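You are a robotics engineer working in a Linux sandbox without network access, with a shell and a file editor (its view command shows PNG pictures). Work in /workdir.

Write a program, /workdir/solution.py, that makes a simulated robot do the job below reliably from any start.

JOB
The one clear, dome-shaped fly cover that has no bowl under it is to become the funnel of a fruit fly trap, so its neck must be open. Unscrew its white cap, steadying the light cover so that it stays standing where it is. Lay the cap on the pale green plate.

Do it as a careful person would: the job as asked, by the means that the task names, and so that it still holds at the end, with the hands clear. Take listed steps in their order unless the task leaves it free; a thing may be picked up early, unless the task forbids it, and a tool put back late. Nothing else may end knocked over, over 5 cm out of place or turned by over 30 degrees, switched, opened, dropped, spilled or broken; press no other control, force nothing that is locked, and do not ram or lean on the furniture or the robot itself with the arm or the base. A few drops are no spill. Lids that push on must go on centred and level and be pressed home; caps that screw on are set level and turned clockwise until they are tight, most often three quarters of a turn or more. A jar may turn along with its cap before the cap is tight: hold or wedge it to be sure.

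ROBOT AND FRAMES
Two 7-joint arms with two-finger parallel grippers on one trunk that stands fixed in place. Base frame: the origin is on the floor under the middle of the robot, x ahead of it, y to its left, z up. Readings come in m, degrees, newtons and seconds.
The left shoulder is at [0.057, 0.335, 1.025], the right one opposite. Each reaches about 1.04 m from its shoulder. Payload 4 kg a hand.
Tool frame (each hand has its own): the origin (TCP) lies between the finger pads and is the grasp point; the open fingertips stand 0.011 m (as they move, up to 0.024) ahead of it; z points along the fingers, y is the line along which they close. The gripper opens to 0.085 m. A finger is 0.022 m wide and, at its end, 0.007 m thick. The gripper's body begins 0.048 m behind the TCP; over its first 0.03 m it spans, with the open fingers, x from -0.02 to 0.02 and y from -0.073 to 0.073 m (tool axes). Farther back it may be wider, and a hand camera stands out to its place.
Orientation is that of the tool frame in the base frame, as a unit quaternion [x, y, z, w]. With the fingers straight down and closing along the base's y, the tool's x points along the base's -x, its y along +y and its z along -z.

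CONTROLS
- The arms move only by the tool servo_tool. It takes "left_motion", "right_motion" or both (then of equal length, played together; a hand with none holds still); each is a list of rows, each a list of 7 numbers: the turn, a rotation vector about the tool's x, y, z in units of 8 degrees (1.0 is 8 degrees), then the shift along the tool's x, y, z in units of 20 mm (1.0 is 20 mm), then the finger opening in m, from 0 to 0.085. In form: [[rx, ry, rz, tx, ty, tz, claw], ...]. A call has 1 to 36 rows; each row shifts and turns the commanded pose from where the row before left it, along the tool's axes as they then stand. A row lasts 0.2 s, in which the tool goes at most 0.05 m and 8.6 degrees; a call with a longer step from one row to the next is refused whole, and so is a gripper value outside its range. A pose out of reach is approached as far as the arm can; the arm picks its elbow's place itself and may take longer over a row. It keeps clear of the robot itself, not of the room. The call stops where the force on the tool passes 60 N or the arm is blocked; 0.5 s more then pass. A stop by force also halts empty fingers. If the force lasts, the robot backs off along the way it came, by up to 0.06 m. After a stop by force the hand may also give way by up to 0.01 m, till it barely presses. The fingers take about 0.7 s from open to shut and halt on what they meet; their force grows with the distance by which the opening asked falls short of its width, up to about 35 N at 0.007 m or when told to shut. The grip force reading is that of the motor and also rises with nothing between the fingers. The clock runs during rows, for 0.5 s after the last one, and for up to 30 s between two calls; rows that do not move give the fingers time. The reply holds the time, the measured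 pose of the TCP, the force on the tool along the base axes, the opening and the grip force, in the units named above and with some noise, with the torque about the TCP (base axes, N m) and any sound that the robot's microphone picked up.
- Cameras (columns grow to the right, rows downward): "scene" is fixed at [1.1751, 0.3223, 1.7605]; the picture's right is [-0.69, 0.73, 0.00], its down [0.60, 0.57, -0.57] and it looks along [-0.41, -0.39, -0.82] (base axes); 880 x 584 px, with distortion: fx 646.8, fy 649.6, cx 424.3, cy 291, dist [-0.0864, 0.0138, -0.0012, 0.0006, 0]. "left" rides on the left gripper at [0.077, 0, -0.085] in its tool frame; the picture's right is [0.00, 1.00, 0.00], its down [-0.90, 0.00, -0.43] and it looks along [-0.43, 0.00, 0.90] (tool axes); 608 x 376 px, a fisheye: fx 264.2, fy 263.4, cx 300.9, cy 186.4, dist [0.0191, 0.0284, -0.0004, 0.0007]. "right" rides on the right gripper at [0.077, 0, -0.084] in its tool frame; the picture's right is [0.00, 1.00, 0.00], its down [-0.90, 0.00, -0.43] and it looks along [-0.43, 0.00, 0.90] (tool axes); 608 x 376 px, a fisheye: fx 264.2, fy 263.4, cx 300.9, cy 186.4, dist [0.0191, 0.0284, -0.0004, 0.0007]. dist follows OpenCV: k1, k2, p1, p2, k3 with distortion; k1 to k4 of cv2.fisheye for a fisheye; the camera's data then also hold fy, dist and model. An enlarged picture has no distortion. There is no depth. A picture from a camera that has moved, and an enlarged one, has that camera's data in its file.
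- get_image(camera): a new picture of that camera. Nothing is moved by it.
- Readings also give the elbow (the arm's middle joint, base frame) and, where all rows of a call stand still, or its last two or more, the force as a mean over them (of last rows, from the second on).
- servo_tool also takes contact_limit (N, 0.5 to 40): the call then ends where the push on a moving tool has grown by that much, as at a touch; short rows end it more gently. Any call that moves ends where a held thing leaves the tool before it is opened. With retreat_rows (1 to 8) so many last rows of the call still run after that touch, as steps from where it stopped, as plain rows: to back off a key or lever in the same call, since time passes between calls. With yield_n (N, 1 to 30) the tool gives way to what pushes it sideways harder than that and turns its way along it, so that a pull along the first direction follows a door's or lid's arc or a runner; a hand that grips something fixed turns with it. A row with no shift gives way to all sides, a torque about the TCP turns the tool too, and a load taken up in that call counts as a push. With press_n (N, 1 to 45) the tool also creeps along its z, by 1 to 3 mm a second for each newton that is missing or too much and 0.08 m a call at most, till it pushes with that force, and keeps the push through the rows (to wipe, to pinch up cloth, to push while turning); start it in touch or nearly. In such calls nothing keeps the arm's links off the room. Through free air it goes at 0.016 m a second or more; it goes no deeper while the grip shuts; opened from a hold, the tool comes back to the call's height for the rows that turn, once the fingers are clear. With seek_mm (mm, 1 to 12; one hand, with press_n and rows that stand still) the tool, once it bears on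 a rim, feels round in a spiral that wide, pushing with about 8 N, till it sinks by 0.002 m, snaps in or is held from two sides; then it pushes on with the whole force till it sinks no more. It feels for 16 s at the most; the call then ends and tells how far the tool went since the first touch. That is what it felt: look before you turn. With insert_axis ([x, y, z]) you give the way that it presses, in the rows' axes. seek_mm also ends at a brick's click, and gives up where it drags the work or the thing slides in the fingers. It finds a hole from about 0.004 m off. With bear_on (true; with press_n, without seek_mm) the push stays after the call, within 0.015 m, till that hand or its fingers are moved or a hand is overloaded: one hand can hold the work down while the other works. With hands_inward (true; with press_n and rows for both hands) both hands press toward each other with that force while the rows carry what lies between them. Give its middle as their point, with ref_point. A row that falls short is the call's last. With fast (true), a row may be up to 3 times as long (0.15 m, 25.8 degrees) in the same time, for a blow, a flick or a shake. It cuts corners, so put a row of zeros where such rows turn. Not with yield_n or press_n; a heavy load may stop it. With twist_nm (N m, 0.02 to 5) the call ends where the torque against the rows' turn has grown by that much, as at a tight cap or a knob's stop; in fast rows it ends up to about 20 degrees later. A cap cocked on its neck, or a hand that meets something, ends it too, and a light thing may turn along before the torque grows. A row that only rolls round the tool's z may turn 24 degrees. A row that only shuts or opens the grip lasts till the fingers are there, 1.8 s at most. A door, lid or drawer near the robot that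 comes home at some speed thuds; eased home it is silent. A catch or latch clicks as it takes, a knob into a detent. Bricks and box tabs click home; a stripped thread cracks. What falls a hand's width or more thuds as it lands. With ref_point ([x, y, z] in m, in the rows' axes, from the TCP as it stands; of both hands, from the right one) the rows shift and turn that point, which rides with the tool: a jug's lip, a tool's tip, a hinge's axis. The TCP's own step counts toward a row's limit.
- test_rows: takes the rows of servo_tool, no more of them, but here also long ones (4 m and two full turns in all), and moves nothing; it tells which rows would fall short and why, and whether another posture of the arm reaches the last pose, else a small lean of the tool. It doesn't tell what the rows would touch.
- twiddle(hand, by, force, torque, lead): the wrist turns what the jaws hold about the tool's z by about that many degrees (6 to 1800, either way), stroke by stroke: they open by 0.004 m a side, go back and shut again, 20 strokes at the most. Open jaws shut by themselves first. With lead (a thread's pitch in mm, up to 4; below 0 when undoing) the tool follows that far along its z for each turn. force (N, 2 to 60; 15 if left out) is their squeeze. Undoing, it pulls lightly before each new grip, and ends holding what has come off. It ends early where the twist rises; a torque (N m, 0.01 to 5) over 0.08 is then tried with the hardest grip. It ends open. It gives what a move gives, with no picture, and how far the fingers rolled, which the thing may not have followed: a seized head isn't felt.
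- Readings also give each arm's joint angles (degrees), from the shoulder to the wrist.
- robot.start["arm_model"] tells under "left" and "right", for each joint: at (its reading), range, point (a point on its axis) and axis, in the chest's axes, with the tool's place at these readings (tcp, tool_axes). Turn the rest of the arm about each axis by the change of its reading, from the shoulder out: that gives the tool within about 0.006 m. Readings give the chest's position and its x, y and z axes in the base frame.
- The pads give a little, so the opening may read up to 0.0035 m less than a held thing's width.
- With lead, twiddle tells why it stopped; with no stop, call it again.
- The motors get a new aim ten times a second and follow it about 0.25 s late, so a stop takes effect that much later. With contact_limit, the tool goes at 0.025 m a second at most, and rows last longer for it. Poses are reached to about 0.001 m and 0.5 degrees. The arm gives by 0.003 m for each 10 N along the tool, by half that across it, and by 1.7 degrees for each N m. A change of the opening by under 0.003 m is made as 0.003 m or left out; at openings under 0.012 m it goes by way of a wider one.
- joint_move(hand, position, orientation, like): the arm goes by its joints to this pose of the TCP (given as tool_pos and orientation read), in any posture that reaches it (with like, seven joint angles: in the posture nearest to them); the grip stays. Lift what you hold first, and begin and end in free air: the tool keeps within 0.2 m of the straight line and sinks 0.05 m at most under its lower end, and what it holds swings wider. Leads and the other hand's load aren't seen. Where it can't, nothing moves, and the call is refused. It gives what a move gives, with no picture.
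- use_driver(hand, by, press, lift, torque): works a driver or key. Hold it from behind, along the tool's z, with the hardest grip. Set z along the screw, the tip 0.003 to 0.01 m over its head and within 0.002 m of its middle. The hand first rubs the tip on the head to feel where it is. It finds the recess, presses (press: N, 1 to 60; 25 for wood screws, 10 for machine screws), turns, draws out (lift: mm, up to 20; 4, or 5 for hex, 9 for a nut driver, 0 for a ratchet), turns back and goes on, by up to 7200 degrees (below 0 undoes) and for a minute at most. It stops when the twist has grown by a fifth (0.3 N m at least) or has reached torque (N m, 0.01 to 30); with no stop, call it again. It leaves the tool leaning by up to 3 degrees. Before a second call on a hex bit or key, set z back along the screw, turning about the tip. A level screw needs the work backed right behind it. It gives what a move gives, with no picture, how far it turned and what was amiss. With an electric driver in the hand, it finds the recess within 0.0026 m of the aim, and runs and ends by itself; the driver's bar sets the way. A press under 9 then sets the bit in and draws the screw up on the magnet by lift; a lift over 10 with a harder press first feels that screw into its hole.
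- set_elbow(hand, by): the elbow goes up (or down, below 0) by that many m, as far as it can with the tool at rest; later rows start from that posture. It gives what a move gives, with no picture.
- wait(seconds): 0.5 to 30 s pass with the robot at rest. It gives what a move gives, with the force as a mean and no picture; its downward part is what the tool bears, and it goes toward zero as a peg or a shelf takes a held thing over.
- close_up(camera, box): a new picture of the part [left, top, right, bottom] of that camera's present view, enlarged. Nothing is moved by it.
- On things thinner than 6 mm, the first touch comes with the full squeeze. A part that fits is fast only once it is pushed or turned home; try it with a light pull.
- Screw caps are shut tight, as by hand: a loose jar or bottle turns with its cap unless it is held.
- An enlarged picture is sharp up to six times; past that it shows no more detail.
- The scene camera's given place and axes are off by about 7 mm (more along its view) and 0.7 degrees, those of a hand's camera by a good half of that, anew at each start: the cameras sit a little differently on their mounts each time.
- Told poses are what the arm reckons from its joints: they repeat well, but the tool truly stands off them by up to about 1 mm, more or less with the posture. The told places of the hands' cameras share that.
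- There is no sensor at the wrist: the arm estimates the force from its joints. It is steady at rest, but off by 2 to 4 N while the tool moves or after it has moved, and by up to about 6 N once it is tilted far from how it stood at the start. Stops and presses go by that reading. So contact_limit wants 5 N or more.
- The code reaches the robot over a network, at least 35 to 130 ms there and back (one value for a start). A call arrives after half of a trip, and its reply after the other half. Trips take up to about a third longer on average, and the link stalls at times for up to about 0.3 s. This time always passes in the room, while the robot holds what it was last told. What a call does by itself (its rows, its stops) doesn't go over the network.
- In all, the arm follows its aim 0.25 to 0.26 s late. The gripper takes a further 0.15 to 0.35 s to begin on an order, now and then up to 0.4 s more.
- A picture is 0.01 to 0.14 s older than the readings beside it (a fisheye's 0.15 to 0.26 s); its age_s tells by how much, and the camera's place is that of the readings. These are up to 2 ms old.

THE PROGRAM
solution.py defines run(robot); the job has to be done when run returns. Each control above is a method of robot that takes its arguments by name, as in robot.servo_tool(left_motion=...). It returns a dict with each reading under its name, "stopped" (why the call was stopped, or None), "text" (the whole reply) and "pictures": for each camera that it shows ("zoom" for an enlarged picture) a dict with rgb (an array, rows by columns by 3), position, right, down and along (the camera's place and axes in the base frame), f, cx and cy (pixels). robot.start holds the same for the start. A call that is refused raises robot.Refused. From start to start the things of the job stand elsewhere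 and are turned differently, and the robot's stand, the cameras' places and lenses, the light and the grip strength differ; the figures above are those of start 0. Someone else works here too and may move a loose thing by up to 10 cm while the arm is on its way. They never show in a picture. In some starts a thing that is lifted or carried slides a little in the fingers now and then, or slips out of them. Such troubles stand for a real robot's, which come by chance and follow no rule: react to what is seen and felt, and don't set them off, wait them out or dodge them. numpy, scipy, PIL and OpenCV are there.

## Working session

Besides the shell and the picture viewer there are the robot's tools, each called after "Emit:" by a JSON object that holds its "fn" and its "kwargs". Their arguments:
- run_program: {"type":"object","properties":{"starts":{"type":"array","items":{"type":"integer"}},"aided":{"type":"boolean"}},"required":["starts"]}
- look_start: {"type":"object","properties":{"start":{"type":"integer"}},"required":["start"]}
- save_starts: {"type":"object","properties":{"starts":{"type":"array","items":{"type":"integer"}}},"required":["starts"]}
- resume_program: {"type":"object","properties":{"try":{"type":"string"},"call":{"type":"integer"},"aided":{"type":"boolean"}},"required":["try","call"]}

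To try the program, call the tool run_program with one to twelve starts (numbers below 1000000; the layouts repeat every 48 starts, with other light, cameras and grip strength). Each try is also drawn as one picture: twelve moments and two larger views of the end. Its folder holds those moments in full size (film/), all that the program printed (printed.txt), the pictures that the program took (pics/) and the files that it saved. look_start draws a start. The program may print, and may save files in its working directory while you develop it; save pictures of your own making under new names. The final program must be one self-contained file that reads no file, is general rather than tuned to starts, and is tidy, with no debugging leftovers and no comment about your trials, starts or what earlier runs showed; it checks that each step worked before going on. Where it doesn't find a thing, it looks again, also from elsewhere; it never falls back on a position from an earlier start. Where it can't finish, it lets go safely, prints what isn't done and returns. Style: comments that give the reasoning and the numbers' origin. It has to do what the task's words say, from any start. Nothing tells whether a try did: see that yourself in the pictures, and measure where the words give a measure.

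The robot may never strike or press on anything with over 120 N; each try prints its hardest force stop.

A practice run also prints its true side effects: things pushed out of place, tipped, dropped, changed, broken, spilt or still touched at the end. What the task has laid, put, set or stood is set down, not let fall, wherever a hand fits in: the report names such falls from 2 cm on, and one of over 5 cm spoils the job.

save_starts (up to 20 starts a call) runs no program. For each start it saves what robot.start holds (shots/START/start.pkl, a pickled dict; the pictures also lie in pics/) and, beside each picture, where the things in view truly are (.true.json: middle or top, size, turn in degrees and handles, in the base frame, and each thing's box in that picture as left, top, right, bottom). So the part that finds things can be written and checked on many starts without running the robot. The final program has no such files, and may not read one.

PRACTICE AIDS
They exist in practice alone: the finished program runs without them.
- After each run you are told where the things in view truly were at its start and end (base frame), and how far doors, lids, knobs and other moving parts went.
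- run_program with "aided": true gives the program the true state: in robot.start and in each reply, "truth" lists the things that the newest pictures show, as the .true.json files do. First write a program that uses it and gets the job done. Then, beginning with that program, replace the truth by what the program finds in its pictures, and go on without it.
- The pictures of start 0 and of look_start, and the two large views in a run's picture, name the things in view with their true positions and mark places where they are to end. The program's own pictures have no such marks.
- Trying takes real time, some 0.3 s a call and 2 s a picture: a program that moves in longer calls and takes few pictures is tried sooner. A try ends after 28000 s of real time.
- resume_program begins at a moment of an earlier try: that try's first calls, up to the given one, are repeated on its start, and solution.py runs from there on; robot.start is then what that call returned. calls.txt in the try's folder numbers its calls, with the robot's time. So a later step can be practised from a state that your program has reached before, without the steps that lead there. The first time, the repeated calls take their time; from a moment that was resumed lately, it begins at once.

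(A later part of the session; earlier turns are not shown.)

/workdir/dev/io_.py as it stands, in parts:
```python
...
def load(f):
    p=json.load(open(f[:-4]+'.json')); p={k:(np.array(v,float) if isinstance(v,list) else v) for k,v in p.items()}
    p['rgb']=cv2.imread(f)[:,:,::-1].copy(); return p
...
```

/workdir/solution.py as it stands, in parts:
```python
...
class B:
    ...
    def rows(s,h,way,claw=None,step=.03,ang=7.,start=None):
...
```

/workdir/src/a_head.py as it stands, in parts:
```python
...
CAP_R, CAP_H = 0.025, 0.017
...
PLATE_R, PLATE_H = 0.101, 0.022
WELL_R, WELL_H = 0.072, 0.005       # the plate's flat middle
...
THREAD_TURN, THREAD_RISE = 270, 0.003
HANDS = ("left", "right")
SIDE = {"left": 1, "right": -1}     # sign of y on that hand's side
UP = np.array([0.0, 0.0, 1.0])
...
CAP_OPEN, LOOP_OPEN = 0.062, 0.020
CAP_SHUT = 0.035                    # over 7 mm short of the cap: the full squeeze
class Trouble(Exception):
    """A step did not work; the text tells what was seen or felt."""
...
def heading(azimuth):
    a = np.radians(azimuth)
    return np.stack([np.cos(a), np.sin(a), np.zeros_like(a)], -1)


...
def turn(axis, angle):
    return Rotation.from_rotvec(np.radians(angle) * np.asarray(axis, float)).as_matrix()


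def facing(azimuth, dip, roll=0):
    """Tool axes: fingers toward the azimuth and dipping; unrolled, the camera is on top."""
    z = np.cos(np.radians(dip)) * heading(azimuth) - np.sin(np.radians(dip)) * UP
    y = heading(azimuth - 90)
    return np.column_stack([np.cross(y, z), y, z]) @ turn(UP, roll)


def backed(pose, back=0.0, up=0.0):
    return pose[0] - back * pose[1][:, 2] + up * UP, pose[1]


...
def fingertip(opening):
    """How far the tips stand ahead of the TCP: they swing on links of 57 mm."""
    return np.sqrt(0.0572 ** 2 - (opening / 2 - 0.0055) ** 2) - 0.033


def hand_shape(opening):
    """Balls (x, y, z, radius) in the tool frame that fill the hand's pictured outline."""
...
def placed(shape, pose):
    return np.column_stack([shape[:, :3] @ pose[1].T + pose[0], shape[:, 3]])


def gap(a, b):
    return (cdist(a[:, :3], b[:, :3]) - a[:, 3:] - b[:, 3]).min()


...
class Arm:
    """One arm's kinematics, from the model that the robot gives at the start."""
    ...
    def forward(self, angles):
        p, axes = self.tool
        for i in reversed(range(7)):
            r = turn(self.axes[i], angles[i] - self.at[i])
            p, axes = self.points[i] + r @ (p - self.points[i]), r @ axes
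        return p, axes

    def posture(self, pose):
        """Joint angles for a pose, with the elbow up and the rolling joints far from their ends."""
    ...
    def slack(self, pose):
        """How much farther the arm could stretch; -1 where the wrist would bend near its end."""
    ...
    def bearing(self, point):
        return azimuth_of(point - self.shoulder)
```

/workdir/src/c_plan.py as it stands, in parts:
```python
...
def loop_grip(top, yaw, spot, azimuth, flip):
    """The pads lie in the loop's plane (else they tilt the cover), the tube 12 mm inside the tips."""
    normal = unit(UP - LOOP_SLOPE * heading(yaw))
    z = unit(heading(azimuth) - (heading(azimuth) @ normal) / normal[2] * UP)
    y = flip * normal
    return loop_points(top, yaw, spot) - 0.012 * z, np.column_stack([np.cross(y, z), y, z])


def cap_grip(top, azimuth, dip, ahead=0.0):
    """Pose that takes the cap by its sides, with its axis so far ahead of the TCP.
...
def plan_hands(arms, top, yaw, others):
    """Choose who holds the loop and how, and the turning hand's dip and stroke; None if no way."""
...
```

View /workdir/dev/v.jpg

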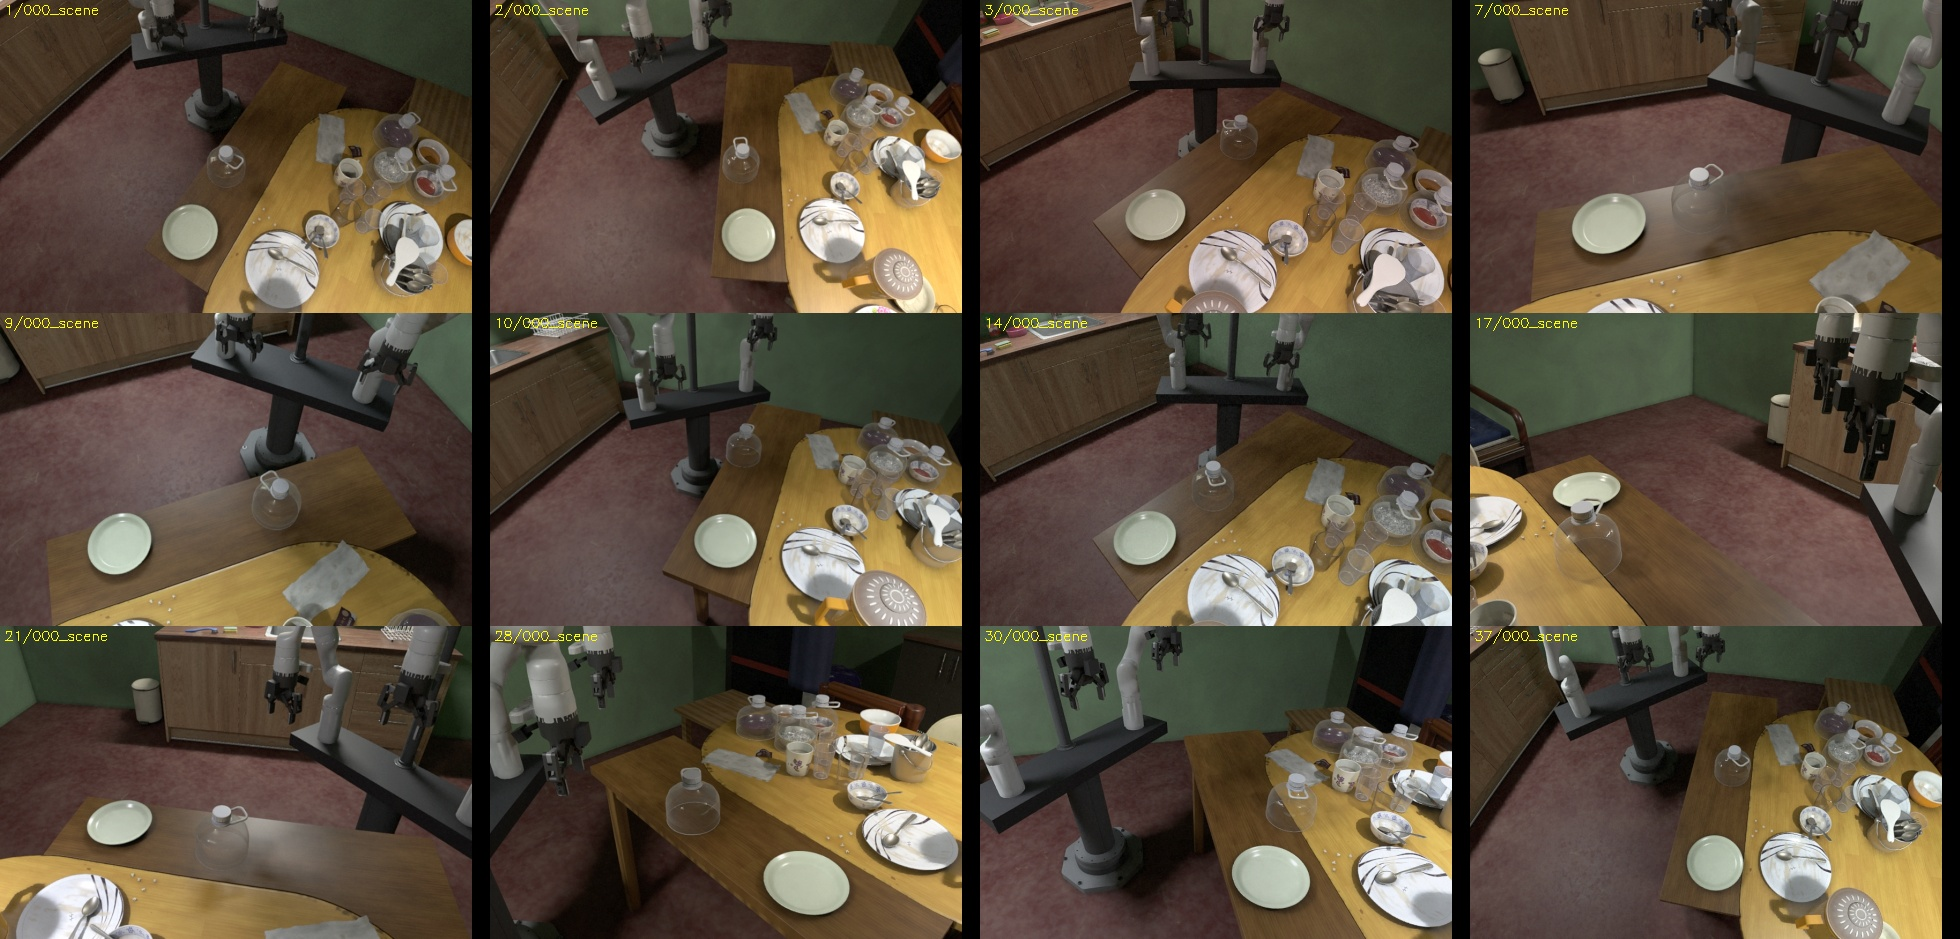

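```bash
cd /workdir; cat > dev/t0.py <<'E'
import pickle,json,numpy as np,sys
exec(open('src/a_head.py').read()); exec(open('src/c_plan.py').read())
np.set_printoptions(precision=3,suppress=True,linewidth=170)
def truth(i):
    t=json.load(open(f'shots/{i}/pics/000_scene.true.json'))
    t=t if isinstance(t,list) else t.get('things',t)
    return {x['name']:x for x in t}
E
cat > dev/t1.py <<'E'
exec(open('dev/t0.py').read())
s=pickle.load(open('shots/0/start.pkl','rb'))
print(s.keys()); print(s['arm_model']['left']['range']); print({k:v for k,v in s['pictures']['left'].items() if k!='rgb'})
print(truth(0))
L=[];R=[]
for i in range(48):
    s=pickle.load(open(f'shots/{i}/start.pkl','rb')); t=truth(i)
    c=np.array(t['dip bowl cover']['centre']); p=np.array(t['green side plate']['centre'])
    L.append(s['left_tool_pos']);R.append(s['right_tool_pos'])
    print(i,c[:2],t['dip bowl cover']['yaw'],p[:2],'d %.3f'%np.linalg.norm(c[:2]-p[:2]),'Rc %.3f Rp %.3f'%(np.hypot(*(c[:2]-[.06,-.33])),np.hypot(*(p[:2]-[.06,-.33]))))
print(np.min(L,0),np.max(L,0),np.min(R,0),np.max(R,0))
E
python3 dev/t1.py; grep -n "jm\|NOTE" runs/005_start34/printed.txt runs/007_start38/printed.txt | head -20
```

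```text
dict_keys(['stopped', 'text', 'time_s', 'left_tool_pos', 'left_orientation', 'left_wrist_force', 'left_torque', 'left_width', 'left_grasp_force', 'left_joint angles', 'left_elbow', 'right_tool_pos', 'right_orientation', 'right_wrist_force', 'right_torque', 'right_width', 'right_grasp_force', 'right_joint angles', 'right_elbow', 'chest position', 'chest axes', 'pictures', 'arm_model'])
[[-175.0, 175.0], [-126.0, 126.0], [-175.0, 175.0], [2.0, 145.0], [-175.0, 175.0], [-117.0, 117.0], [-175.0, 175.0]]
{'position': array([0.403, 0.254, 1.129]), 'right': array([-0.001,  1.   , -0.   ]), 'down': array([0.902, 0.001, 0.432]), 'along': array([ 0.432,  0.001, -0.902]), 'f': 264.2, 'cx': 300.9, 'cy': 186.4, 'fy': 263.4, 'dist': array([ 0.019,  0.028, -0.   ,  0.001]), 'model': 'fisheye', 'age_s': 0.213}
{'dip bowl cover': {'name': 'dip bowl cover', 'centre': [0.936, 0.078, 0.823], 'size': [0.156, 0.152, 0.147], 'yaw': -148.0, 'tilt': 0, 'foot_top_z': [0.75, 0.897], 'handles': [[0.879, 0.042, 0.876]], 'box': [359, 392, 462, 517]}, 'green side plate': {'name': 'green side plate', 'centre': [1.085, -0.231, 0.761], 'size': [0.202, 0.202, 0.022], 'yaw': -113.0, 'tilt': 0, 'foot_top_z': [0.75, 0.772], 'box': [154, 348, 276, 462]}}
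0 [0.936 0.078] -148.0 [ 1.085 -0.231] d 0.343 Rc 0.966 Rp 1.030
1 [ 0.96  -0.116] 37.0 [ 1.179 -0.306] d 0.290 Rc 0.925 Rp 1.119
2 [ 0.869 -0.097] 145.0 [ 1.107 -0.28 ] d 0.300 Rc 0.842 Rp 1.048
3 [0.771 0.125] -86.0 [ 1.112 -0.193] d 0.466 Rc 0.844 Rp 1.061
4 [ 0.793 -0.039] 17.0 [ 1.132 -0.434] d 0.521 Rc 0.789 Rp 1.077
5 [0.79  0.052] -109.0 [ 1.088 -0.314] d 0.472 Rc 0.824 Rp 1.028
6 [ 0.855 -0.044] -37.0 [ 1.093 -0.323] d 0.367 Rc 0.845 Rp 1.033
7 [ 0.847 -0.113] 161.0 [ 1.018 -0.302] d 0.255 Rc 0.816 Rp 0.958
8 [0.81  0.117] 166.0 [ 1.077 -0.241] d 0.447 Rc 0.873 Rp 1.021
9 [0.727 0.18 ] -120.0 [ 1.06  -0.216] d 0.517 Rc 0.840 Rp 1.006
10 [ 0.699 -0.032] 139.0 [ 1.078 -0.299] d 0.464 Rc 0.705 Rp 1.018
11 [0.715 0.154] -58.0 [ 0.897 -0.158] d 0.361 Rc 0.814 Rp 0.854
12 [0.822 0.074] 88.0 [ 1.01  -0.129] d 0.277 Rc 0.862 Rp 0.971
13 [0.745 0.002] -71.0 [ 1.053 -0.252] d 0.399 Rc 0.761 Rp 0.996
14 [ 0.96  -0.117] 16.0 [ 1.158 -0.337] d 0.296 Rc 0.925 Rp 1.098
15 [0.872 0.012] -141.0 [ 1.075 -0.213] d 0.303 Rc 0.881 Rp 1.022
16 [ 0.928 -0.033] -139.0 [ 1.101 -0.289] d 0.309 Rc 0.917 Rp 1.042
17 [ 0.96  -0.013] -92.0 [ 1.053 -0.293] d 0.295 Rc 0.954 Rp 0.994
18 [0.758 0.204] 78.0 [ 1.034 -0.165] d 0.461 Rc 0.879 Rp 0.988
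19 [0.799 0.065] -65.0 [ 1.015 -0.239] d 0.373 Rc 0.838 Rp 0.959
20 [ 0.798 -0.007] 83.0 [ 0.95  -0.227] d 0.267 Rc 0.806 Rp 0.896
21 [ 0.839 -0.045] 166.0 [ 1.048 -0.311] d 0.338 Rc 0.829 Rp 0.988
22 [ 0.828 -0.121] -175.0 [ 1.032 -0.305] d 0.275 Rc 0.796 Rp 0.972
23 [0.711 0.148] 7.0 [ 1.107 -0.211] d 0.535 Rc 0.808 Rp 1.054
24 [0.732 0.075] -73.0 [ 1.143 -0.302] d 0.558 Rc 0.785 Rp 1.083
25 [0.765 0.051] -72.0 [ 1.031 -0.24 ] d 0.394 Rc 0.801 Rp 0.975
26 [ 0.936 -0.094] 62.0 [ 1.115 -0.366] d 0.326 Rc 0.907 Rp 1.056
27 [0.687 0.034] 96.0 [ 0.921 -0.167] d 0.308 Rc 0.725 Rp 0.876
28 [0.744 0.095] 100.0 [ 1.037 -0.157] d 0.386 Rc 0.805 Rp 0.992
29 [0.684 0.127] -21.0 [ 1.059 -0.177] d 0.483 Rc 0.773 Rp 1.011
30 [0.976 0.113] -61.0 [ 1.028 -0.157] d 0.275 Rc 1.017 Rp 0.983
31 [0.798 0.007] 6.0 [ 1.075 -0.29 ] d 0.406 Rc 0.811 Rp 1.016
32 [ 0.793 -0.02 ] -29.0 [ 0.979 -0.258] d 0.302 Rc 0.796 Rp 0.922
33 [0.813 0.005] -47.0 [ 1.048 -0.171] d 0.294 Rc 0.824 Rp 1.001
34 [0.788 0.071] -74.0 [ 0.962 -0.23 ] d 0.348 Rc 0.831 Rp 0.908
35 [0.953 0.054] -130.0 [ 1.095 -0.27 ] d 0.354 Rc 0.972 Rp 1.037
36 [0.747 0.145] 85.0 [ 1.05  -0.167] d 0.435 Rc 0.835 Rp 1.003
37 [0.875 0.092] 3.0 [ 1.168 -0.216] d 0.425 Rc 0.918 Rp 1.114
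38 [0.658 0.1  ] -41.0 [ 1.023 -0.258] d 0.511 Rc 0.737 Rp 0.966
39 [0.803 0.083] -142.0 [ 1.111 -0.27 ] d 0.468 Rc 0.850 Rp 1.053
40 [0.76  0.066] -32.0 [ 1.02  -0.288] d 0.439 Rc 0.804 Rp 0.961
41 [ 0.822 -0.059] 26.0 [ 1.085 -0.277] d 0.342 Rc 0.809 Rp 1.026
42 [0.733 0.098] -129.0 [ 1.144 -0.352] d 0.609 Rc 0.798 Rp 1.084
43 [0.784 0.11 ] -128.0 [ 1.163 -0.275] d 0.540 Rc 0.847 Rp 1.104
44 [0.804 0.08 ] 11.0 [ 1.134 -0.245] d 0.463 Rc 0.849 Rp 1.077
45 [0.775 0.068] 23.0 [ 0.978 -0.15 ] d 0.298 Rc 0.818 Rp 0.935
46 [0.767 0.121] -40.0 [ 1.178 -0.263] d 0.562 Rc 0.839 Rp 1.120
47 [ 0.794 -0.097] -88.0 [ 1.054 -0.268] d 0.311 Rc 0.770 Rp 0.996
[0.391 0.083 1.029] [0.518 0.452 1.136] [ 0.374 -0.301  1.028] [ 0.538 -0.042  1.133]
runs/005_start34/printed.txt:2:jm right [ 0.0006 -0.     -0.0002] t 8.6 q [0.1, 54.5, -9.0, 110.7, 45.1, -74.1, -5.3] F [-4.0, -0.2, 0.0] T [0.22, 0.19, -0.37] w 0.0853 g 0.1 None
runs/007_start38/printed.txt:5:jm right [-14.6, 71.6, -21.6, 70.1, 105.4, -76.0, 47.9] 
```

```bash
cd /workdir; cat > src/d_motion.py <<'E'
# ---------------------------------------------------------------- motion

class Rig:
    """The robot, its last readings, and the pose and opening that each hand was last told."""

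    def __init__(self, robot):
        self.robot, self.now = robot, dict(robot.start)
        self.arms = {hand: Arm(robot.start, hand) for hand in HANDS}
        self.told = {hand: self.pose(hand) for hand in HANDS}
        self.opening = {hand: 0.085 for hand in HANDS}

    def pose(self, hand):
        return (np.array(self.now[hand + "_tool_pos"]),
                Rotation.from_quat(self.now[hand + "_orientation"]).as_matrix())

    def width(self, hand):
        return self.now[hand + "_width"]

    def force(self, hand):
        return np.array(self.now[hand + "_wrist_force"])

    def servo(self, hand, rows, **stops):
        """Play rows, 36 a call; False if they were stopped or fell short."""
        for i in range(0, len(rows), 36):
            reply = self.robot.servo_tool(**{hand + "_motion": np.array(rows[i:i + 36]).tolist()}, **stops)
            self.now.update(reply)
            if reply["stopped"] or "out of reach" in reply["text"]:
                self.told[hand] = self.pose(hand)
                return False
        return True

    def move(self, hand, *poses, step=0.035, **stops):
        """Go through the poses in straight lines; False if the hand did not get there."""
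        rows, (p, axes) = [], self.told[hand]
        for goal, goal_axes in poses:
            twist = Rotation.from_matrix(axes.T @ goal_axes).as_rotvec(degrees=True)
            count = int(max(np.linalg.norm(goal - p) / step, np.linalg.norm(twist) / 8)) + 1
            for _ in range(count):      # a row counts in 8 degrees and in 20 mm
                rows.append([*twist / count / 8, *axes.T @ (goal - p) / count / 0.02, self.opening[hand]])
                axes = axes @ turn(twist / count, 1)
            p = goal
        self.told[hand] = poses[-1]
        return self.servo(hand, rows, **stops)

    def go(self, hand, *poses, step=0.035):
        """A move that has to arrive."""
        if not self.move(hand, *poses, step=step):
            raise Trouble(f"the {hand} hand fell short or was stopped")

    def grip(self, hand, opening):
        """Drive the fingers to an opening; returns the width at which they halted."""
        self.opening[hand] = opening
        self.servo(hand, [[0, 0, 0, 0, 0, 0, opening]])
        return self.width(hand)

    def swing(self, hand, pose):
        """Go by the joints, through free air, into a posture that leaves every joint room."""
        self.now.update(self.robot.joint_move(
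            hand=hand, position=pose[0].tolist(), orientation=Rotation.from_matrix(pose[1]).as_quat().tolist(),
            like=self.arms[hand].posture(pose).tolist()))
        self.told[hand] = self.pose(hand)


E
cat > src/e_job.py <<'E'
# ---------------------------------------------------------------- the job

def standby(hand):
    """Ahead of the shoulder, 0.25 m over the tallest things and far from the other hand."""
    return np.array([0.55, 0.33 * SIDE[hand], 1.15]), facing(-10 * SIDE[hand], 35)


def plate_surface(distance):
    """Height of the plate's top over the table, at a distance from its middle."""
    return np.where(distance > PLATE_R + 0.004, 0, np.interp(distance, (WELL_R, PLATE_R), (WELL_H, PLATE_H)))


class Job:
    def __init__(self, robot):
        self.rig = Rig(robot)
        self.eyes = Eyes(self.rig)

    def watch_pose(self, hand, top, roll=0):
        """Pointing at the cap from 0.19 m, on the hand's own side, so that the hands stay apart."""
        axes = facing(self.rig.arms[hand].bearing(top) - 12 * SIDE[hand], 38, roll)
        return backed((top, axes), 0.19)

    def survey(self):
        rig = self.rig
        self.cover = self.eyes.cover()
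        self.plate = self.eyes.plate()
        for hand in HANDS:
            rig.swing(hand, standby(hand))
            rig.opening[hand] = CAP_OPEN
        for hand in HANDS:
            for roll in (50 * SIDE[hand], -50 * SIDE[hand], 0):
                rig.go(hand, self.watch_pose(hand, self.cover.top, roll))
                self.cover = self.eyes.cover(hand)

    def hold_loop(self, plan):
        rig, hand = self.rig, plan.holder
        grip = loop_grip(self.cover.top, self.cover.yaw, plan.spot, plan.azimuth, -SIDE[hand])
        rig.opening[hand] = LOOP_OPEN
        rig.go(hand, backed(grip, 0.09, 0.08), backed(grip, 0.05))
        self.cover = self.eyes.cover(plan.turner)
        grip = loop_grip(self.cover.top, self.cover.yaw, plan.spot, plan.azimuth, -SIDE[hand])
        rig.go(hand, backed(grip, 0.04), grip, step=0.015)
        if not 0.004 < rig.grip(hand, 0) < 0.010:
            raise Trouble("the loop is not between the fingers")

    def loosen(self, plan):
        rig, hand = self.rig, plan.turner
        self.cover = self.eyes.cover(hand)
        top = self.cover.top

        def at(azimuth, turned):
            rise = THREAD_RISE * min(turned / THREAD_TURN, 1)
            return cap_grip(top + rise * UP, azimuth, plan.dip, plan.ahead)

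        stroke = np.linspace(plan.first, plan.last, int((plan.last - plan.first) / 7) + 2)
        rig.go(hand, backed(at(plan.first, 0), 0.04, 0.04))
        rig.go(hand, at(plan.first, 0), step=0.015)
        turned = 0
        while True:
            if abs(rig.grip(hand, CAP_SHUT) - 2 * CAP_R) > 0.004:
                raise Trouble("the cap is not between the fingers")
            rig.go(hand, *[at(a, turned + a - plan.first) for a in stroke[1:]])
            turned += plan.last - plan.first
            if turned >= 330:
                before = rig.force(hand)
                pose = rig.told[hand]
                rig.go(hand, backed(pose, up=0.007), step=0.004)
                print("lift", rig.force(hand) - before)
                rig.go(hand, pose, step=0.004)
                rig.grip(hand, CAP_OPEN)
                break
            rig.grip(hand, CAP_OPEN)
            rig.go(hand, *[at(a, turned) for a in stroke[-2::-1]])
        rig.go(hand, backed(rig.told[hand], 0.04, 0.04), self.watch_pose(hand, top))
        hand = plan.holder
        rig.grip(hand, LOOP_OPEN)
        grip = rig.told[hand]
        rig.go(hand, backed(grip, 0.05), backed(grip, 0.09, 0.08), self.watch_pose(hand, top))

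    def take_cap(self):
        rig, hand = self.rig, "right"
        self.cover = self.eyes.cover("left")
        top = self.cover.top
        grip = carry_grip(top, rig.arms[hand].bearing(top))
        rig.opening[hand] = 0.07
        rig.go(hand, backed(grip, 0.04, 0.04))
        self.eyes.cover("left")
        rig.go(hand, grip, step=0.015)
        if abs(rig.grip(hand, CAP_SHUT) - 2 * CAP_R) > 0.004:
            raise Trouble("the cap is not between the fingers")
        rig.go(hand, backed(grip, up=0.03), step=0.006)
        self.eyes.cover("left")

    def lay_cap(self):
        rig, hand = self.rig, "right"
        arm = rig.arms[hand]
        self.plate = self.eyes.plate(hand)
        place, off = laying_pose(arm, self.plate)
        print("off", off)
        p, axes = rig.told[hand]
        above = backed(place, 0.03, 0.04)
        side = carry_grip(np.r_[(arm.shoulder + (np.hypot(*(p - arm.shoulder)[:2]) - 0.02) * heading(arm.bearing(p) - 9))[:2], p[2]], arm.bearing(p) - 9)
        rig.go(hand, side, above)
        self.plate = self.eyes.plate(hand)
        place, off = laying_pose(arm, self.plate)
        rig.go(hand, backed(place, up=0.01), step=0.015)
        rig.move(hand, place, step=0.004, contact_limit=6)
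        rig.grip(hand, CAP_OPEN)
        rig.go(hand, backed(place, 0.05, 0.02), step=0.02)
        self.eyes.plate(hand)
        if off > WELL_R - CAP_R:
            way = nudging_way(arm, self.plate, off)
            rig.grip(hand, 0)
            rig.go(hand, way[0], step=0.02)
            rig.move(hand, *way[1:], step=0.005)
            rig.go(hand, backed(way[0], 0.02, 0.02), step=0.02)
            self.eyes.plate(hand)
        rig.go(hand, backed(rig.told[hand], 0.1, 0.1))
        self.eyes.plate(hand)
        self.eyes.cover("left")


def run(robot):
    job = Job(robot)
    job.survey()
    plan = plan_hands(job.rig.arms, job.cover.top, job.cover.yaw, [])
    print(plan)
    job.hold_loop(plan)
    job.loosen(plan)
    job.take_cap()
    job.lay_cap()
E
cat >> src/c_plan.py <<'E'
def carry_grip(top, azimuth):
    """Grip that reaches far and can set the cap down.

    At a dip of 24 degrees the box under the wrist just clears the table. The cap sits
    8 mm inside the tips, whose lower corners end 1 mm over its lower edge.
    """
    axes = facing(azimuth, CARRY_DIP)
    corner = -0.011 * axes[:, 0] + 0.008 * axes[:, 2]
    on_axis = top + (0.001 - CAP_H - corner[2]) * UP
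    return on_axis - (fingertip(2 * CAP_R) - 0.008) * axes[:, 2], axes


def clear_of_plate(pose, opening, plate):
    """The pose, raised till the hand is 1 mm over the plate and the table."""
    balls = placed(hand_shape(opening), pose)
    distance = np.hypot(*(balls[:, :2] - plate[:2]).T)
    under = np.maximum(plate_surface(distance), plate_surface(np.minimum(distance + balls[:, 3] / 2, PLATE_R))
                       * (distance < PLATE_R + balls[:, 3] / 2))
    return backed(pose, up=max(0, (plate[2] + under + 0.001 - balls[:, 2] + balls[:, 3]).max()))


def laying_pose(arm, plate):
    """Pose that lays the cap as near to the plate's middle as the arm reaches, and how near."""
    azimuth = arm.bearing(plate)
    for off in np.arange(0.02, 0.096, 0.002):
        rest = plate_surface(min(off + CAP_R, PLATE_R))
        top = plate - off * heading(azimuth) + (rest + CAP_H + 0.001) * UP
        pose = clear_of_plate(carry_grip(top, azimuth), 2 * CAP_R, plate)
        if arm.slack(pose) > 0.002:
            break
    return pose, off


def nudging_way(arm, plate, off):
    """Poses in which the shut fingertips push the cap from the rim into the plate's well."""
    azimuth = arm.bearing(plate)
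    axes, way = facing(azimuth, CARRY_DIP), []
    for tip in np.arange(off + CAP_R + 0.015, WELL_R - 0.01, -0.004):
        point = plate - tip * heading(azimuth) + 0.012 * UP
        pose = clear_of_plate((point - fingertip(0) * axes[:, 2], axes), 0, plate)
        if arm.slack(pose) < 0.0005:
            break
        way.append(pose)
    return way


E
sed -i 's/^CAP_SHUT = 0.035 .*/&\nCARRY_DIP = 24/' src/a_head.py
cat > dev/aided_eyes.py <<'E'
np.set_printoptions(precision=4,suppress=True,linewidth=170)
def project(pic,P):
    d=np.asarray(P,float)-pic['position']
    x,y,z=d@pic['right'],d@pic['down'],d@pic['along']
    k=pic.get('dist'); f=pic['f']; fy=pic.get('fy',f)
    if pic.get('model')=='fisheye':
        r=np.hypot(x,y)+1e-12; t=np.arctan2(r,z); td=t*(1+k[0]*t**2+k[1]*t**4+k[2]*t**6+k[3]*t**8)
        a,b=x/r*td,y/r*td
    else:
        a,b=x/z,y/z
    return np.stack([pic['cx']+f*a,pic['cy']+fy*b],-1)
def things(rep):
    t=rep['truth']
    if isinstance(t,dict): t=t.get('things',sum([v if isinstance(v,list) else v.get('things',[]) for v in t.values() if not isinstance(v,float)],[]))
    return {x['name']:x for x in t}
import pickle
class Eyes:
    def __init__(s,rig):
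        s.rig=rig; s.t=things(rig.robot.start); s.log=[]
        s.mount={}
        for h in HANDS:
            p,R=rig.pose(h); pic=rig.robot.start['pictures'][h]
            s.mount[h]=dict(pic,position=R.T@(pic['position']-p),**{k:R.T@pic[k] for k in('right','down','along')})
    def zoom(s,h,P,rad,kind):
        p,R=s.rig.pose(h); m=s.mount[h]
        pic=dict(m,position=R@m['position']+p,**{k:R@m[k] for k in('right','down','along')})
        u,v=project(pic,P); half=min(187,pic['f']*np.arctan(rad/np.linalg.norm(P-pic['position'])))
        u=np.clip(u,half,607-half); v=np.clip(v,half,375-half)
        rep=s.rig.robot.close_up(camera=h,box=[int(u-half),int(v-half),int(u+half),int(v+half)])
        if not rep.get('truth'): rep2=s.rig.robot.get_image(camera='scene')
        else: rep2=rep
        s.t.update(things(rep2))
        z=rep['pictures']['zoom']
        s.log.append(dict(hand=h,kind=kind,pic={k:v for k,v in z.items() if k!='rgb'},png=cv2.imencode('.png',z['rgb'][:,:,::-1])[1],truth=dict(s.t),poses={h:s.rig.pose(h) for h in HANDS}))
        pickle.dump(s.log,open('log.pkl','wb'))
        print('   TRUE',*[(n[-5:],t['centre'],t['yaw'],t['tilt']) for n,t in things(rep2).items()])
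    def state(s):
        c=s.t['dip bowl cover']; cap=s.t.get('dip bowl cover cap')
        top=np.array(c['centre'])+[0,0,.077]
        if cap and np.hypot(*(np.array(cap['centre'])-top)[:2])<.01 and cap['centre'][2]<.897: top=np.array(cap['centre'])+[0,0,.0085]
        return SimpleNamespace(top=top,yaw=c['yaw'])
    def cover(s,h=None):
        if h: s.zoom(h,s.state().top-.02*UP,.115,'cover')
        return s.state()
    def plate(s,h=None):
        f=lambda:np.array(s.t['green side plate']['centre'])-[0,0,.011]
        if h: s.zoom(h,f(),.2,'plate')
        return f()
E
cat > dev/trace.py <<'E'


_servo, _swing = Rig.servo, Rig.swing
def _brief(s, h):
    p, R = s.pose(h); tp, tR = s.told[h]
    g = gap(*[placed(hand_shape(min(.085, max(0, s.width(k)))), s.pose(k)) for k in HANDS])
    return 't%.0f %s p%s e%s %.1f F%s w%.4f q%s gap%.0f' % (s.now['time_s'], h[0], np.round(p, 3), np.round((p - tp) * 1e3, 1), np.degrees(Rotation.from_matrix(R @ tR.T).magnitude()), np.round(s.force(h)).astype(int), s.width(h), np.round(s.now[h + '_joint angles']).astype(int), g * 1e3)
def _servo2(s, h, rows, **kw):
    ok = _servo(s, h, rows, **kw)
    o = HANDS[h == 'left']
    x = [l for l in s.now['text'].split('\n') if not l.startswith(('left_', 'right_', 'chest', 'time_s', 'left joints', 'right joints', 'stopped'))]
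    print('mv' if len(rows) > 1 else 'gr', _brief(s, h), 'oF', np.round(s.force(o)).astype(int), s.now['stopped'] or '', x or '')
    return ok
def _swing2(s, h, pose):
    _swing(s, h, pose); print('jm', _brief(s, h))
Rig.servo, Rig.swing = _servo2, _swing2
E
cat > dev/mka.sh <<'E'
cat src/a_head.py dev/aided_eyes.py src/c_plan.py src/d_motion.py src/e_job.py dev/trace.py > solution.py
E
sh dev/mka.sh; cat > dev/t2.py <<'E'
import pickle,json,time
exec(open('solution.py').read())
s=pickle.load(open('shots/1/start.pkl','rb'))
arms={h:Arm(s,h) for h in HANDS}
for h in HANDS:
    t=time.time(); q=arms[h].posture(standby(h)); print(q,arms[h].forward(q)[0],time.time()-t)
for d in (.85,.95,1.0,1.03,1.06,1.08,1.1,1.12):
    plate=np.array([.06+d,-.33,.75]); pose,off=laying_pose(arms['right'],plate); w=nudging_way(arms['right'],plate,off)
    print(d,off,pose[0],len(w),w[-1][0] if w else None)
E
python3 dev/t2.py
```

```text
[ -6.2528  -6.6929   3.8893 118.2146 -47.6107  22.057   57.6821] [0.55 0.33 1.15] 0.10331535339355469
[ -6.2468  -6.7085   3.9101 118.2277 -47.5626  22.0461  57.6184] [ 0.55 -0.33  1.15] 0.0967257022857666
0.85 0.02 [ 0.8783 -0.33    0.7755] 0 None
0.95 0.02 [ 0.9783 -0.33    0.7755] 0 None
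1.0 0.02 [ 1.0283 -0.33    0.7755] 0 None
1.03 0.02 [ 1.0583 -0.33    0.7755] 0 None
1.06 0.043999999999999984 [ 1.0643 -0.33    0.7774] 6 [ 1.0341 -0.33    0.7791]
1.08 0.06199999999999997 [ 1.0663 -0.33    0.7843] 10 [ 1.0521 -0.33    0.7802]
1.1 0.07999999999999995 [ 1.0683 -0.33    0.7925] 13 [ 1.0661 -0.33    0.7825]
1.12 0.09399999999999994 [ 1.0743 -0.33    0.7925] 12 [ 1.0681 -0.33    0.7905]
```

Emit:
{"fn": "run_program", "kwargs": {"starts": [1,38,30,2], "aided": true}}

```text
start 1: the program crashed; ended at 36 s after 16 calls; force stops 0; side effects: none; picture: runs/012_start1/film.png
truly, at the start (base frame, m): dip bowl cover middle [0.96, -0.116, 0.823], turned 37.0 degrees; green side plate middle [1.179, -0.306, 0.761], turned -141.0 degrees
truly, at the end (base frame, m): dip bowl cover middle [0.96, -0.116, 0.823], turned 37.0 degrees; green side plate middle [1.179, -0.306, 0.761], turned -141.0 degrees; dip bowl cover cap middle [0.96, -0.116, 0.892], turned 37.0 degrees; rice crumb middle [1.159, -0.017, 0.753], turned 165.0 degrees; rice crumb middle [1.193, -0.045, 0.753], turned -45.0 degrees; rice crumb middle [1.196, -0.008, 0.753], turned 25.0 degrees; rice crumb middle [1.2, -0.069, 0.753], turned 95.0 degrees; rice crumb middle [1.228, 0.006, 0.753], turned -125.0 degrees; dirty teaspoon middle [1.314, 0.119, 0.79], turned -59.0 degrees; blue pattern bowl middle [1.303, 0.151, 0.776], turned -45.0 degrees; flower mug middle [1.11, 0.353, 0.798], turned 118.0 degrees; dish rag middle [0.922, 0.377, 0.753], its own corners [[0.777, 0.382, 0.754], [1.011, 0.265, 0.754], [1.063, 0.369, 0.755], [0.834, 0.487, 0.753]], 99% lying open; dirty teaspoon middle [1.337, 0.14, 0.79], turned -19.0 degrees; dirty spoon middle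 [1.373, 0.014, 0.766], turned 46.0 degrees; plastic tumbler middle [1.196, 0.314, 0.805], turned -45.0 degrees; drinking glass middle [1.269, 0.25, 0.805], turned -45.0 degrees
0, 0) ('plate', [1.179, -0.306, 0.761], -141.0, 0) ('r cap', [0.96, -0.116, 0.892], 37.0, 0)
mv t21 l p[ 0.844 -0.023  1.018] e[0.9 0.5 0.9] 0.4 F[-3  1 -2] w0.0625 q[ 26  50  18  56 -55  33  53] gap319 oF [-1  0  4]  
   TRUE ('cover', [0.96, -0.116, 0.823], 37.0, 0) ('plate', [1.179, -0.306, 0.761], -141.0, 0) ('r cap', [0.96, -0.116, 0.892], 37.0, 0) ('crumb', [1.2, -0.069, 0.753], 95.0, 0)
mv t25 r p[ 0.826 -0.18   1.019] e[ 0.8 -0.3  1.9] 0.2 F[-2  0  3] w0.0625 q[  5  39   1  77 -53  21 114] gap89 oF [-2  2 -2]  
   TRUE ('cover', [0.96, -0.116, 0.823], 37.0, 0) ('plate', [1.179, -0.306, 0.761], -141.0, 0) ('r cap', [0.96, -0.116, 0.892], 37.0, 0) ('crumb', [1.2, -0.069, 0.753], 95.0, 0)
mv t29 r p[ 0.825 -0.179  1.019] e[-0.   1.3  1.3] 0.3 F[0 0 2] w0.0625 q[ 15  40  19  78 -71  29  24] gap75 oF [-2  2 -2]  
   TRUE ('cover', [0.96, -0.116, 0.823], 37.0, 0) ('plate', [1.179, -0.306, 0.761], -141.0, 0) ('r cap', [0.96, -0.116, 0.892], 37.0, 0) ('crumb', [1.2, -0.069, 0.753], 95.0, 0)
mv t32 r p[ 0.826 -0.179  1.018] e[1.  0.8 1. ] 0.4 F[-2  1  2] w0.0625 q[ 11  39  11  78 -65  25  72] gap71 oF [-2  2 -2]  
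   TRUE ('cover', [0.96, -0.116, 0.823], 37.0, 0) ('plate', [1.179, -0.306, 0.761], -141.0, 0) ('r cap', [0.96, -0.116, 0.892], 37.0, 0) ('crumb', [1.2, -0.069, 0.753], 95.0, 0)
namespace(merit=np.float64(123.43592039654929), holder='left', turner='right', spot=(0.0636, 0.021), azimuth=np.float64(-36.3537438040676), dip=25, ahead=0.01, first=np.float64(-6.618245415685273), last=np.float64(53.38175458431473))
mv t36 l p[ 0.949 -0.024  0.875] e[ 1.1 -0.2  1.6] 0.3 F[-2  1  2] w0.0200 q[  3  91 -42  43  54 -34  96] gap158 oF [-2  1  2]  
Traceback (most recent call last):
  File "solution.py", line 554, in run
    job.hold_loop(plan)
    ~~~~~~~~~~~~~^^^^^^
  File "solution.py", line 466, in hold_loop
    self.cover = self.eyes.cover(plan.turner)
                 ~~~~~~~~~~~~~~~^^^^^^^^^^^^^
  File "solution.py", line 232, in cover
    if h: s.zoom(h,s.state().top-.02*UP,.115,'cover')
          ~~~~~~^^^^^^^^^^^^^^^^^^^^^^^^^^^^^^^^^^^^^
  File "solution.py", line 225, in zoom
    print('   TRUE',*[(n[-5:],t['centre'],t['yaw'],t['tilt']) for n,t in things(rep2).items()])
                                          ~^^^^^^^
KeyError: 'yaw'

start 38: the program crashed; ended at 34 s after 15 calls; force stops 0; side effects: none; picture: runs/012_start38/film.png
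truly, at the start (base frame, m): dip bowl cover middle [0.658, 0.1, 0.823], turned -41.0 degrees; green side plate middle [1.023, -0.258, 0.761], turned -143.0 degrees; dip bowl cover cap middle [0.658, 0.1, 0.892], turned -41.0 degrees
truly, at the end (base frame, m): dip bowl cover middle [0.658, 0.1, 0.823], turned -41.0 degrees; green side plate middle [1.023, -0.258, 0.761], turned -143.0 degrees; dip bowl cover cap middle [0.658, 0.1, 0.892], turned -41.0 degrees
mv t17 l p[0.532 0.181 1.018] e[-0.1 -0.2  0.6] 0.6 F[0 0 2] w0.0624 q[  23    8   22  130 -101   28   71] gap417 oF [ 1  0 -1]  
   TRUE ('cover', [0.658, 0.1, 0.823], -41.0, 0) ('plate', [1.023, -0.258, 0.761], -143.0, 0) ('r cap', [0.658, 0.1, 0.892], -41.0, 0)
mv t20 l p[0.531 0.181 1.018] e[-1.2 -0.7  0.8] 0.3 F[1 0 2] w0.0624 q[  25    8   24  131 -102   28  122] gap421 oF [ 0  0 -1]  
   TRUE ('cover', [0.658, 0.1, 0.823], -41.0, 0) ('plate', [1.023, -0.258, 0.761], -143.0, 0) ('r cap', [0.658, 0.1, 0.892], -41.0, 0)
mv t24 r p[ 0.558 -0.011  1.018] e[ 0.3 -0.3  0.4] 0.2 F[ 2  0 -2] w0.0624 q[ 36  19  18 116 -97  26 162] gap131 oF [0 0 1]  
   TRUE ('cover', [0.658, 0.1, 0.823], -41.0, 0) ('plate', [1.023, -0.258, 0.761], -143.0, 0) ('r cap', [0.658, 0.1, 0.892], -41.0, 0)
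mv t28 r p[ 0.557 -0.011  1.018] e[0.1 0.2 0. ] 0.5 F[ 2  2 -2] w0.0624 q[ 31  18  11 116 -99  23  65] gap112 oF [0 0 1]  
   TRUE ('cover', [0.658, 0.1, 0.823], -41.0, 0) ('plate', [1.023, -0.258, 0.761], -143.0, 0) ('r cap', [0.658, 0.1, 0.892], -41.0, 0)
mv t30 r p[ 0.558 -0.01   1.017] e[ 0.6  0.5 -0.3] 0.4 F[ 2  0 -2] w0.0624 q[ 33  18  14 116 -99  24 114] gap111 oF [0 0 1]  
   TRUE ('cover', [0.658, 0.1, 0.823], -41.0, 0) ('plate', [1.023, -0.258, 0.761], -143.0, 0) ('r cap', [0.658, 0.1, 0.892], -41.0, 0)
namespace(merit=np.float64(154.7344855372474), holder='right', turner='left', spot=(0.068, -0.008), azimuth=np.float64(50.713931432309764), dip=60, ahead=0, first=np.float64(-69.02886060667022), last=np.float64(-9.028860606670225))
mv t34 r p[ 0.627 -0.026  0.969] e[0. 0. 0.] 0.0 F[ 2  1 -3] w0.0204 q[  61   91   89  125 -175  109  175] gap161 oF [0 0 1]  ['right hand out of reach, approached as far as the arm can: row 12 (row 12: joint 5, 7 at its end (1 is at the shoulder); short by 0.008 m and 7.0 degrees)']
Traceback (most recent call last):
  File "solution.py", line 554, in run
    job.hold_loop(plan)
    ~~~~~~~~~~~~~^^^^^^
  File "solution.py", line 465, in hold_loop
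    rig.go(hand, backed(grip, 0.09, 0.08), backed(grip, 0.05))
    ~~~~~~^^^^^^^^^^^^^^^^^^^^^^^^^^^^^^^^^^^^^^^^^^^^^^^^^^^^
  File "solution.py", line 411, in go
    raise Trouble(f"the {hand} hand fell short or was stopped")
<run_path>.Trouble: the right hand fell short or was stopped

start 30: the program crashed; ended at 14 s after 4 calls; force stops 0; side effects: none; picture: runs/012_start30/film.png
truly, at the start (base frame, m): dip bowl cover middle [0.976, 0.113, 0.823], turned -61.0 degrees; green side plate middle [1.028, -0.157, 0.761], turned 39.0 degrees
truly, at the end (base frame, m): dip bowl cover middle [0.976, 0.113, 0.823], turned -61.0 degrees; green side plate middle [1.028, -0.157, 0.761], turned 39.0 degrees; dip bowl cover cap middle [0.976, 0.113, 0.892], turned -61.0 degrees; dish rag middle [0.887, 0.412, 0.753], its own corners [[0.742, 0.417, 0.754], [0.976, 0.3, 0.754], [1.028, 0.404, 0.755], [0.799, 0.522, 0.753]], 99% lying open; flower mug middle [1.074, 0.388, 0.798], turned 118.0 degrees; rice crumb middle [1.124, 0.018, 0.753], turned 165.0 degrees; plastic tumbler middle [1.16, 0.349, 0.805], turned -45.0 degrees; empty sachet middle [0.973, 0.492, 0.756], its own corners [[0.939, 0.472, 0.75], [1.001, 0.465, 0.751], [1.005, 0.512, 0.75], [0.945, 0.52, 0.75]], 100% lying open; rice crumb middle [1.161, 0.027, 0.753], turned 25.0 degrees
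jm t6 l p[0.55 0.33 1.15] e[0. 0. 0.] 0.0 F[ 0 -1  0] w0.0852 q[ -6  -7   4 118 -48  22  58] gap363
jm t11 r p[ 0.55 -0.33  1.15] e[0. 0. 0.] 0.0 F[ 0  1 -1] w0.0852 q[ -8  -7   2 118 -48  22  58] gap524
mv t14 l p[0.84  0.176 1.016] e[-0.4 -0.8 -1.2] 0.3 F[-1 -1  0] w0.0624 q[  7  41   4  74 -53  23 112] gap448 oF [0 1 0]  
Traceback (most recent call last):
  File "solution.py", line 551, in run
    job.survey()
    ~~~~~~~~~~^^
  File "solution.py", line 459, in survey
    self.cover = self.eyes.cover(hand)
                 ~~~~~~~~~~~~~~~^^^^^^
  File "solution.py", line 232, in cover
    if h: s.zoom(h,s.state().top-.02*UP,.115,'cover')
          ~~~~~~^^^^^^^^^^^^^^^^^^^^^^^^^^^^^^^^^^^^^
  File "solution.py", line 225, in zoom
    print('   TRUE',*[(n[-5:],t['centre'],t['yaw'],t['tilt']) for n,t in things(rep2).items()])
                                          ~^^^^^^^
KeyError: 'yaw'

start 2: the program crashed; ended at 105 s after 58 calls; force stops 0; side effects: cover dip was pushed out of place; plate clean was pushed out of place; cover dip/cap is still touched; cover dip is still touched; picture: runs/012_start2/film.png
truly, at the start (base frame, m): dip bowl cover middle [0.869, -0.097, 0.823], turned 145.0 degrees; green side plate middle [1.107, -0.28, 0.761], turned -116.0 degrees
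truly, at the end (base frame, m): dip bowl cover middle [1.053, -0.287, 0.822], turned 134.0 degrees; green side plate middle [1.23, -0.299, 0.761], turned -105.0 degrees; dip bowl cover cap middle [1.053, -0.287, 0.893], turned 132.0 degrees; rice crumb middle [1.13, -0.069, 0.753], turned 95.0 degrees; rice crumb middle [1.122, -0.045, 0.753], turned -45.0 degrees; rice crumb middle [1.088, -0.018, 0.753], turned 165.0 degrees; rice crumb middle [1.126, -0.008, 0.753], turned 25.0 degrees; rice crumb middle [1.157, 0.006, 0.753], turned -125.0 degrees; dirty spoon middle [1.302, 0.014, 0.766], turned 46.0 degrees; swirl plate middle [1.31, -0.023, 0.761], turned -45.0 degrees
.7] 0.4 F[ 0 -1  0] w0.0620 q[ 14  69  24  22 -42  68  42] gap22 oF [-1  1  5]  
mv t87 r p[ 0.735 -0.168  1.02 ] e[-0.5 -0.9  2.2] 0.2 F[-1 -2 -2] w0.0620 q[  2  30  -5  96 -72  16  86] gap82 oF [-1  1  5]  
gr t88 l p[ 0.797 -0.062  0.876] e[ 0.5  1.3 -1.7] 0.2 F[0 3 0] w0.0200 q[ 45  69  11  80 -41 -52 106] gap82 oF [-1 -2 -1]  
mv t92 l p[ 0.753 -0.001  1.016] e[ 0.   0.4 -1.8] 0.5 F[-1  2  0] w0.0200 q[ 28  38  14  81 -70  25  76] gap100 oF [-1 -2 -1]  
   TRUE ('cover', [0.868, -0.097, 0.823], 145.0, 0) ('plate', [1.107, -0.28, 0.761], -116.0, 0) ('r cap', [0.868, -0.097, 0.895], 148.0, 0)
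mv t96 r p[ 0.822 -0.111  0.963] e[ 0.  -0.9  0.9] 0.2 F[-2 -3  0] w0.0700 q[-16  63 -62  91 -37 -41  78] gap33 oF [-1  2  0]  
   TRUE ('cover', [0.868, -0.097, 0.823], 145.0, 0) ('plate', [1.107, -0.28, 0.761], -116.0, 0) ('r cap', [0.868, -0.097, 0.895], 148.0, 0) ('crumb', [1.13, -0.069, 0.753], 95.0, 0)
mv t98 r p[ 0.857 -0.102  0.908] e[-0.2 -2.1  2.1] 0.2 F[-1 -2 -2] w0.0700 q[-13  71 -60  84 -32 -40  78] gap54 oF [-2  2  0]  
gr t99 r p[ 0.857 -0.101  0.908] e[ 0.6 -1.2  2.4] 0.2 F[-1 -1 -1] w0.0496 q[-13  71 -60  84 -32 -40  78] gap54 oF [-2  2  0]  
mv t101 r p[ 0.857 -0.102  0.938] e[ 0.1 -1.4  2.2] 0.2 F[ 0 -1 -2] w0.0496 q[-13  67 -59  83 -36 -38  79] gap38 oF [-2  2  0]  
   TRUE ('cover', [0.868, -0.099, 0.853], 145.0, 0) ('plate', [1.107, -0.28, 0.761], -116.0, 0) ('r cap', [0.868, -0.099, 0.924], 148.0, 0) ('crumb', [1.13, -0.069, 0.753], 95.0, 0)
   TRUE ('cover', [0.868, -0.098, 0.853], 145.0, 0) ('plate', [1.107, -0.28, 0.761], -116.0, 0) ('r cap', [0.868, -0.098, 0.924], 148.0, 0)
off 0.03199999999999999
mv t104 r p[ 1.044 -0.288  0.888] e[0. 0. 0.] 0.0 F[-1 -2  0] w0.0488 q[ -8  82 -43  37 -52 -14  93] gap227 oF [0 2 0] stopped in row 11 (right hand): the arm was blocked (hand on something outside); the commanded pose is now the measured one ['stops so far: 1']
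Traceback (most recent call last):
  File "solution.py", line 557, in run
    job.lay_cap()
    ~~~~~~~~~~~^^
  File "solution.py", line 529, in lay_cap
    rig.go(hand, side, above)
    ~~~~~~^^^^^^^^^^^^^^^^^^^
  File "solution.py", line 411, in go
    raise Trouble(f"the {hand} hand fell short or was stopped")
<run_path>.Trouble: the right hand fell short or was stopped
```

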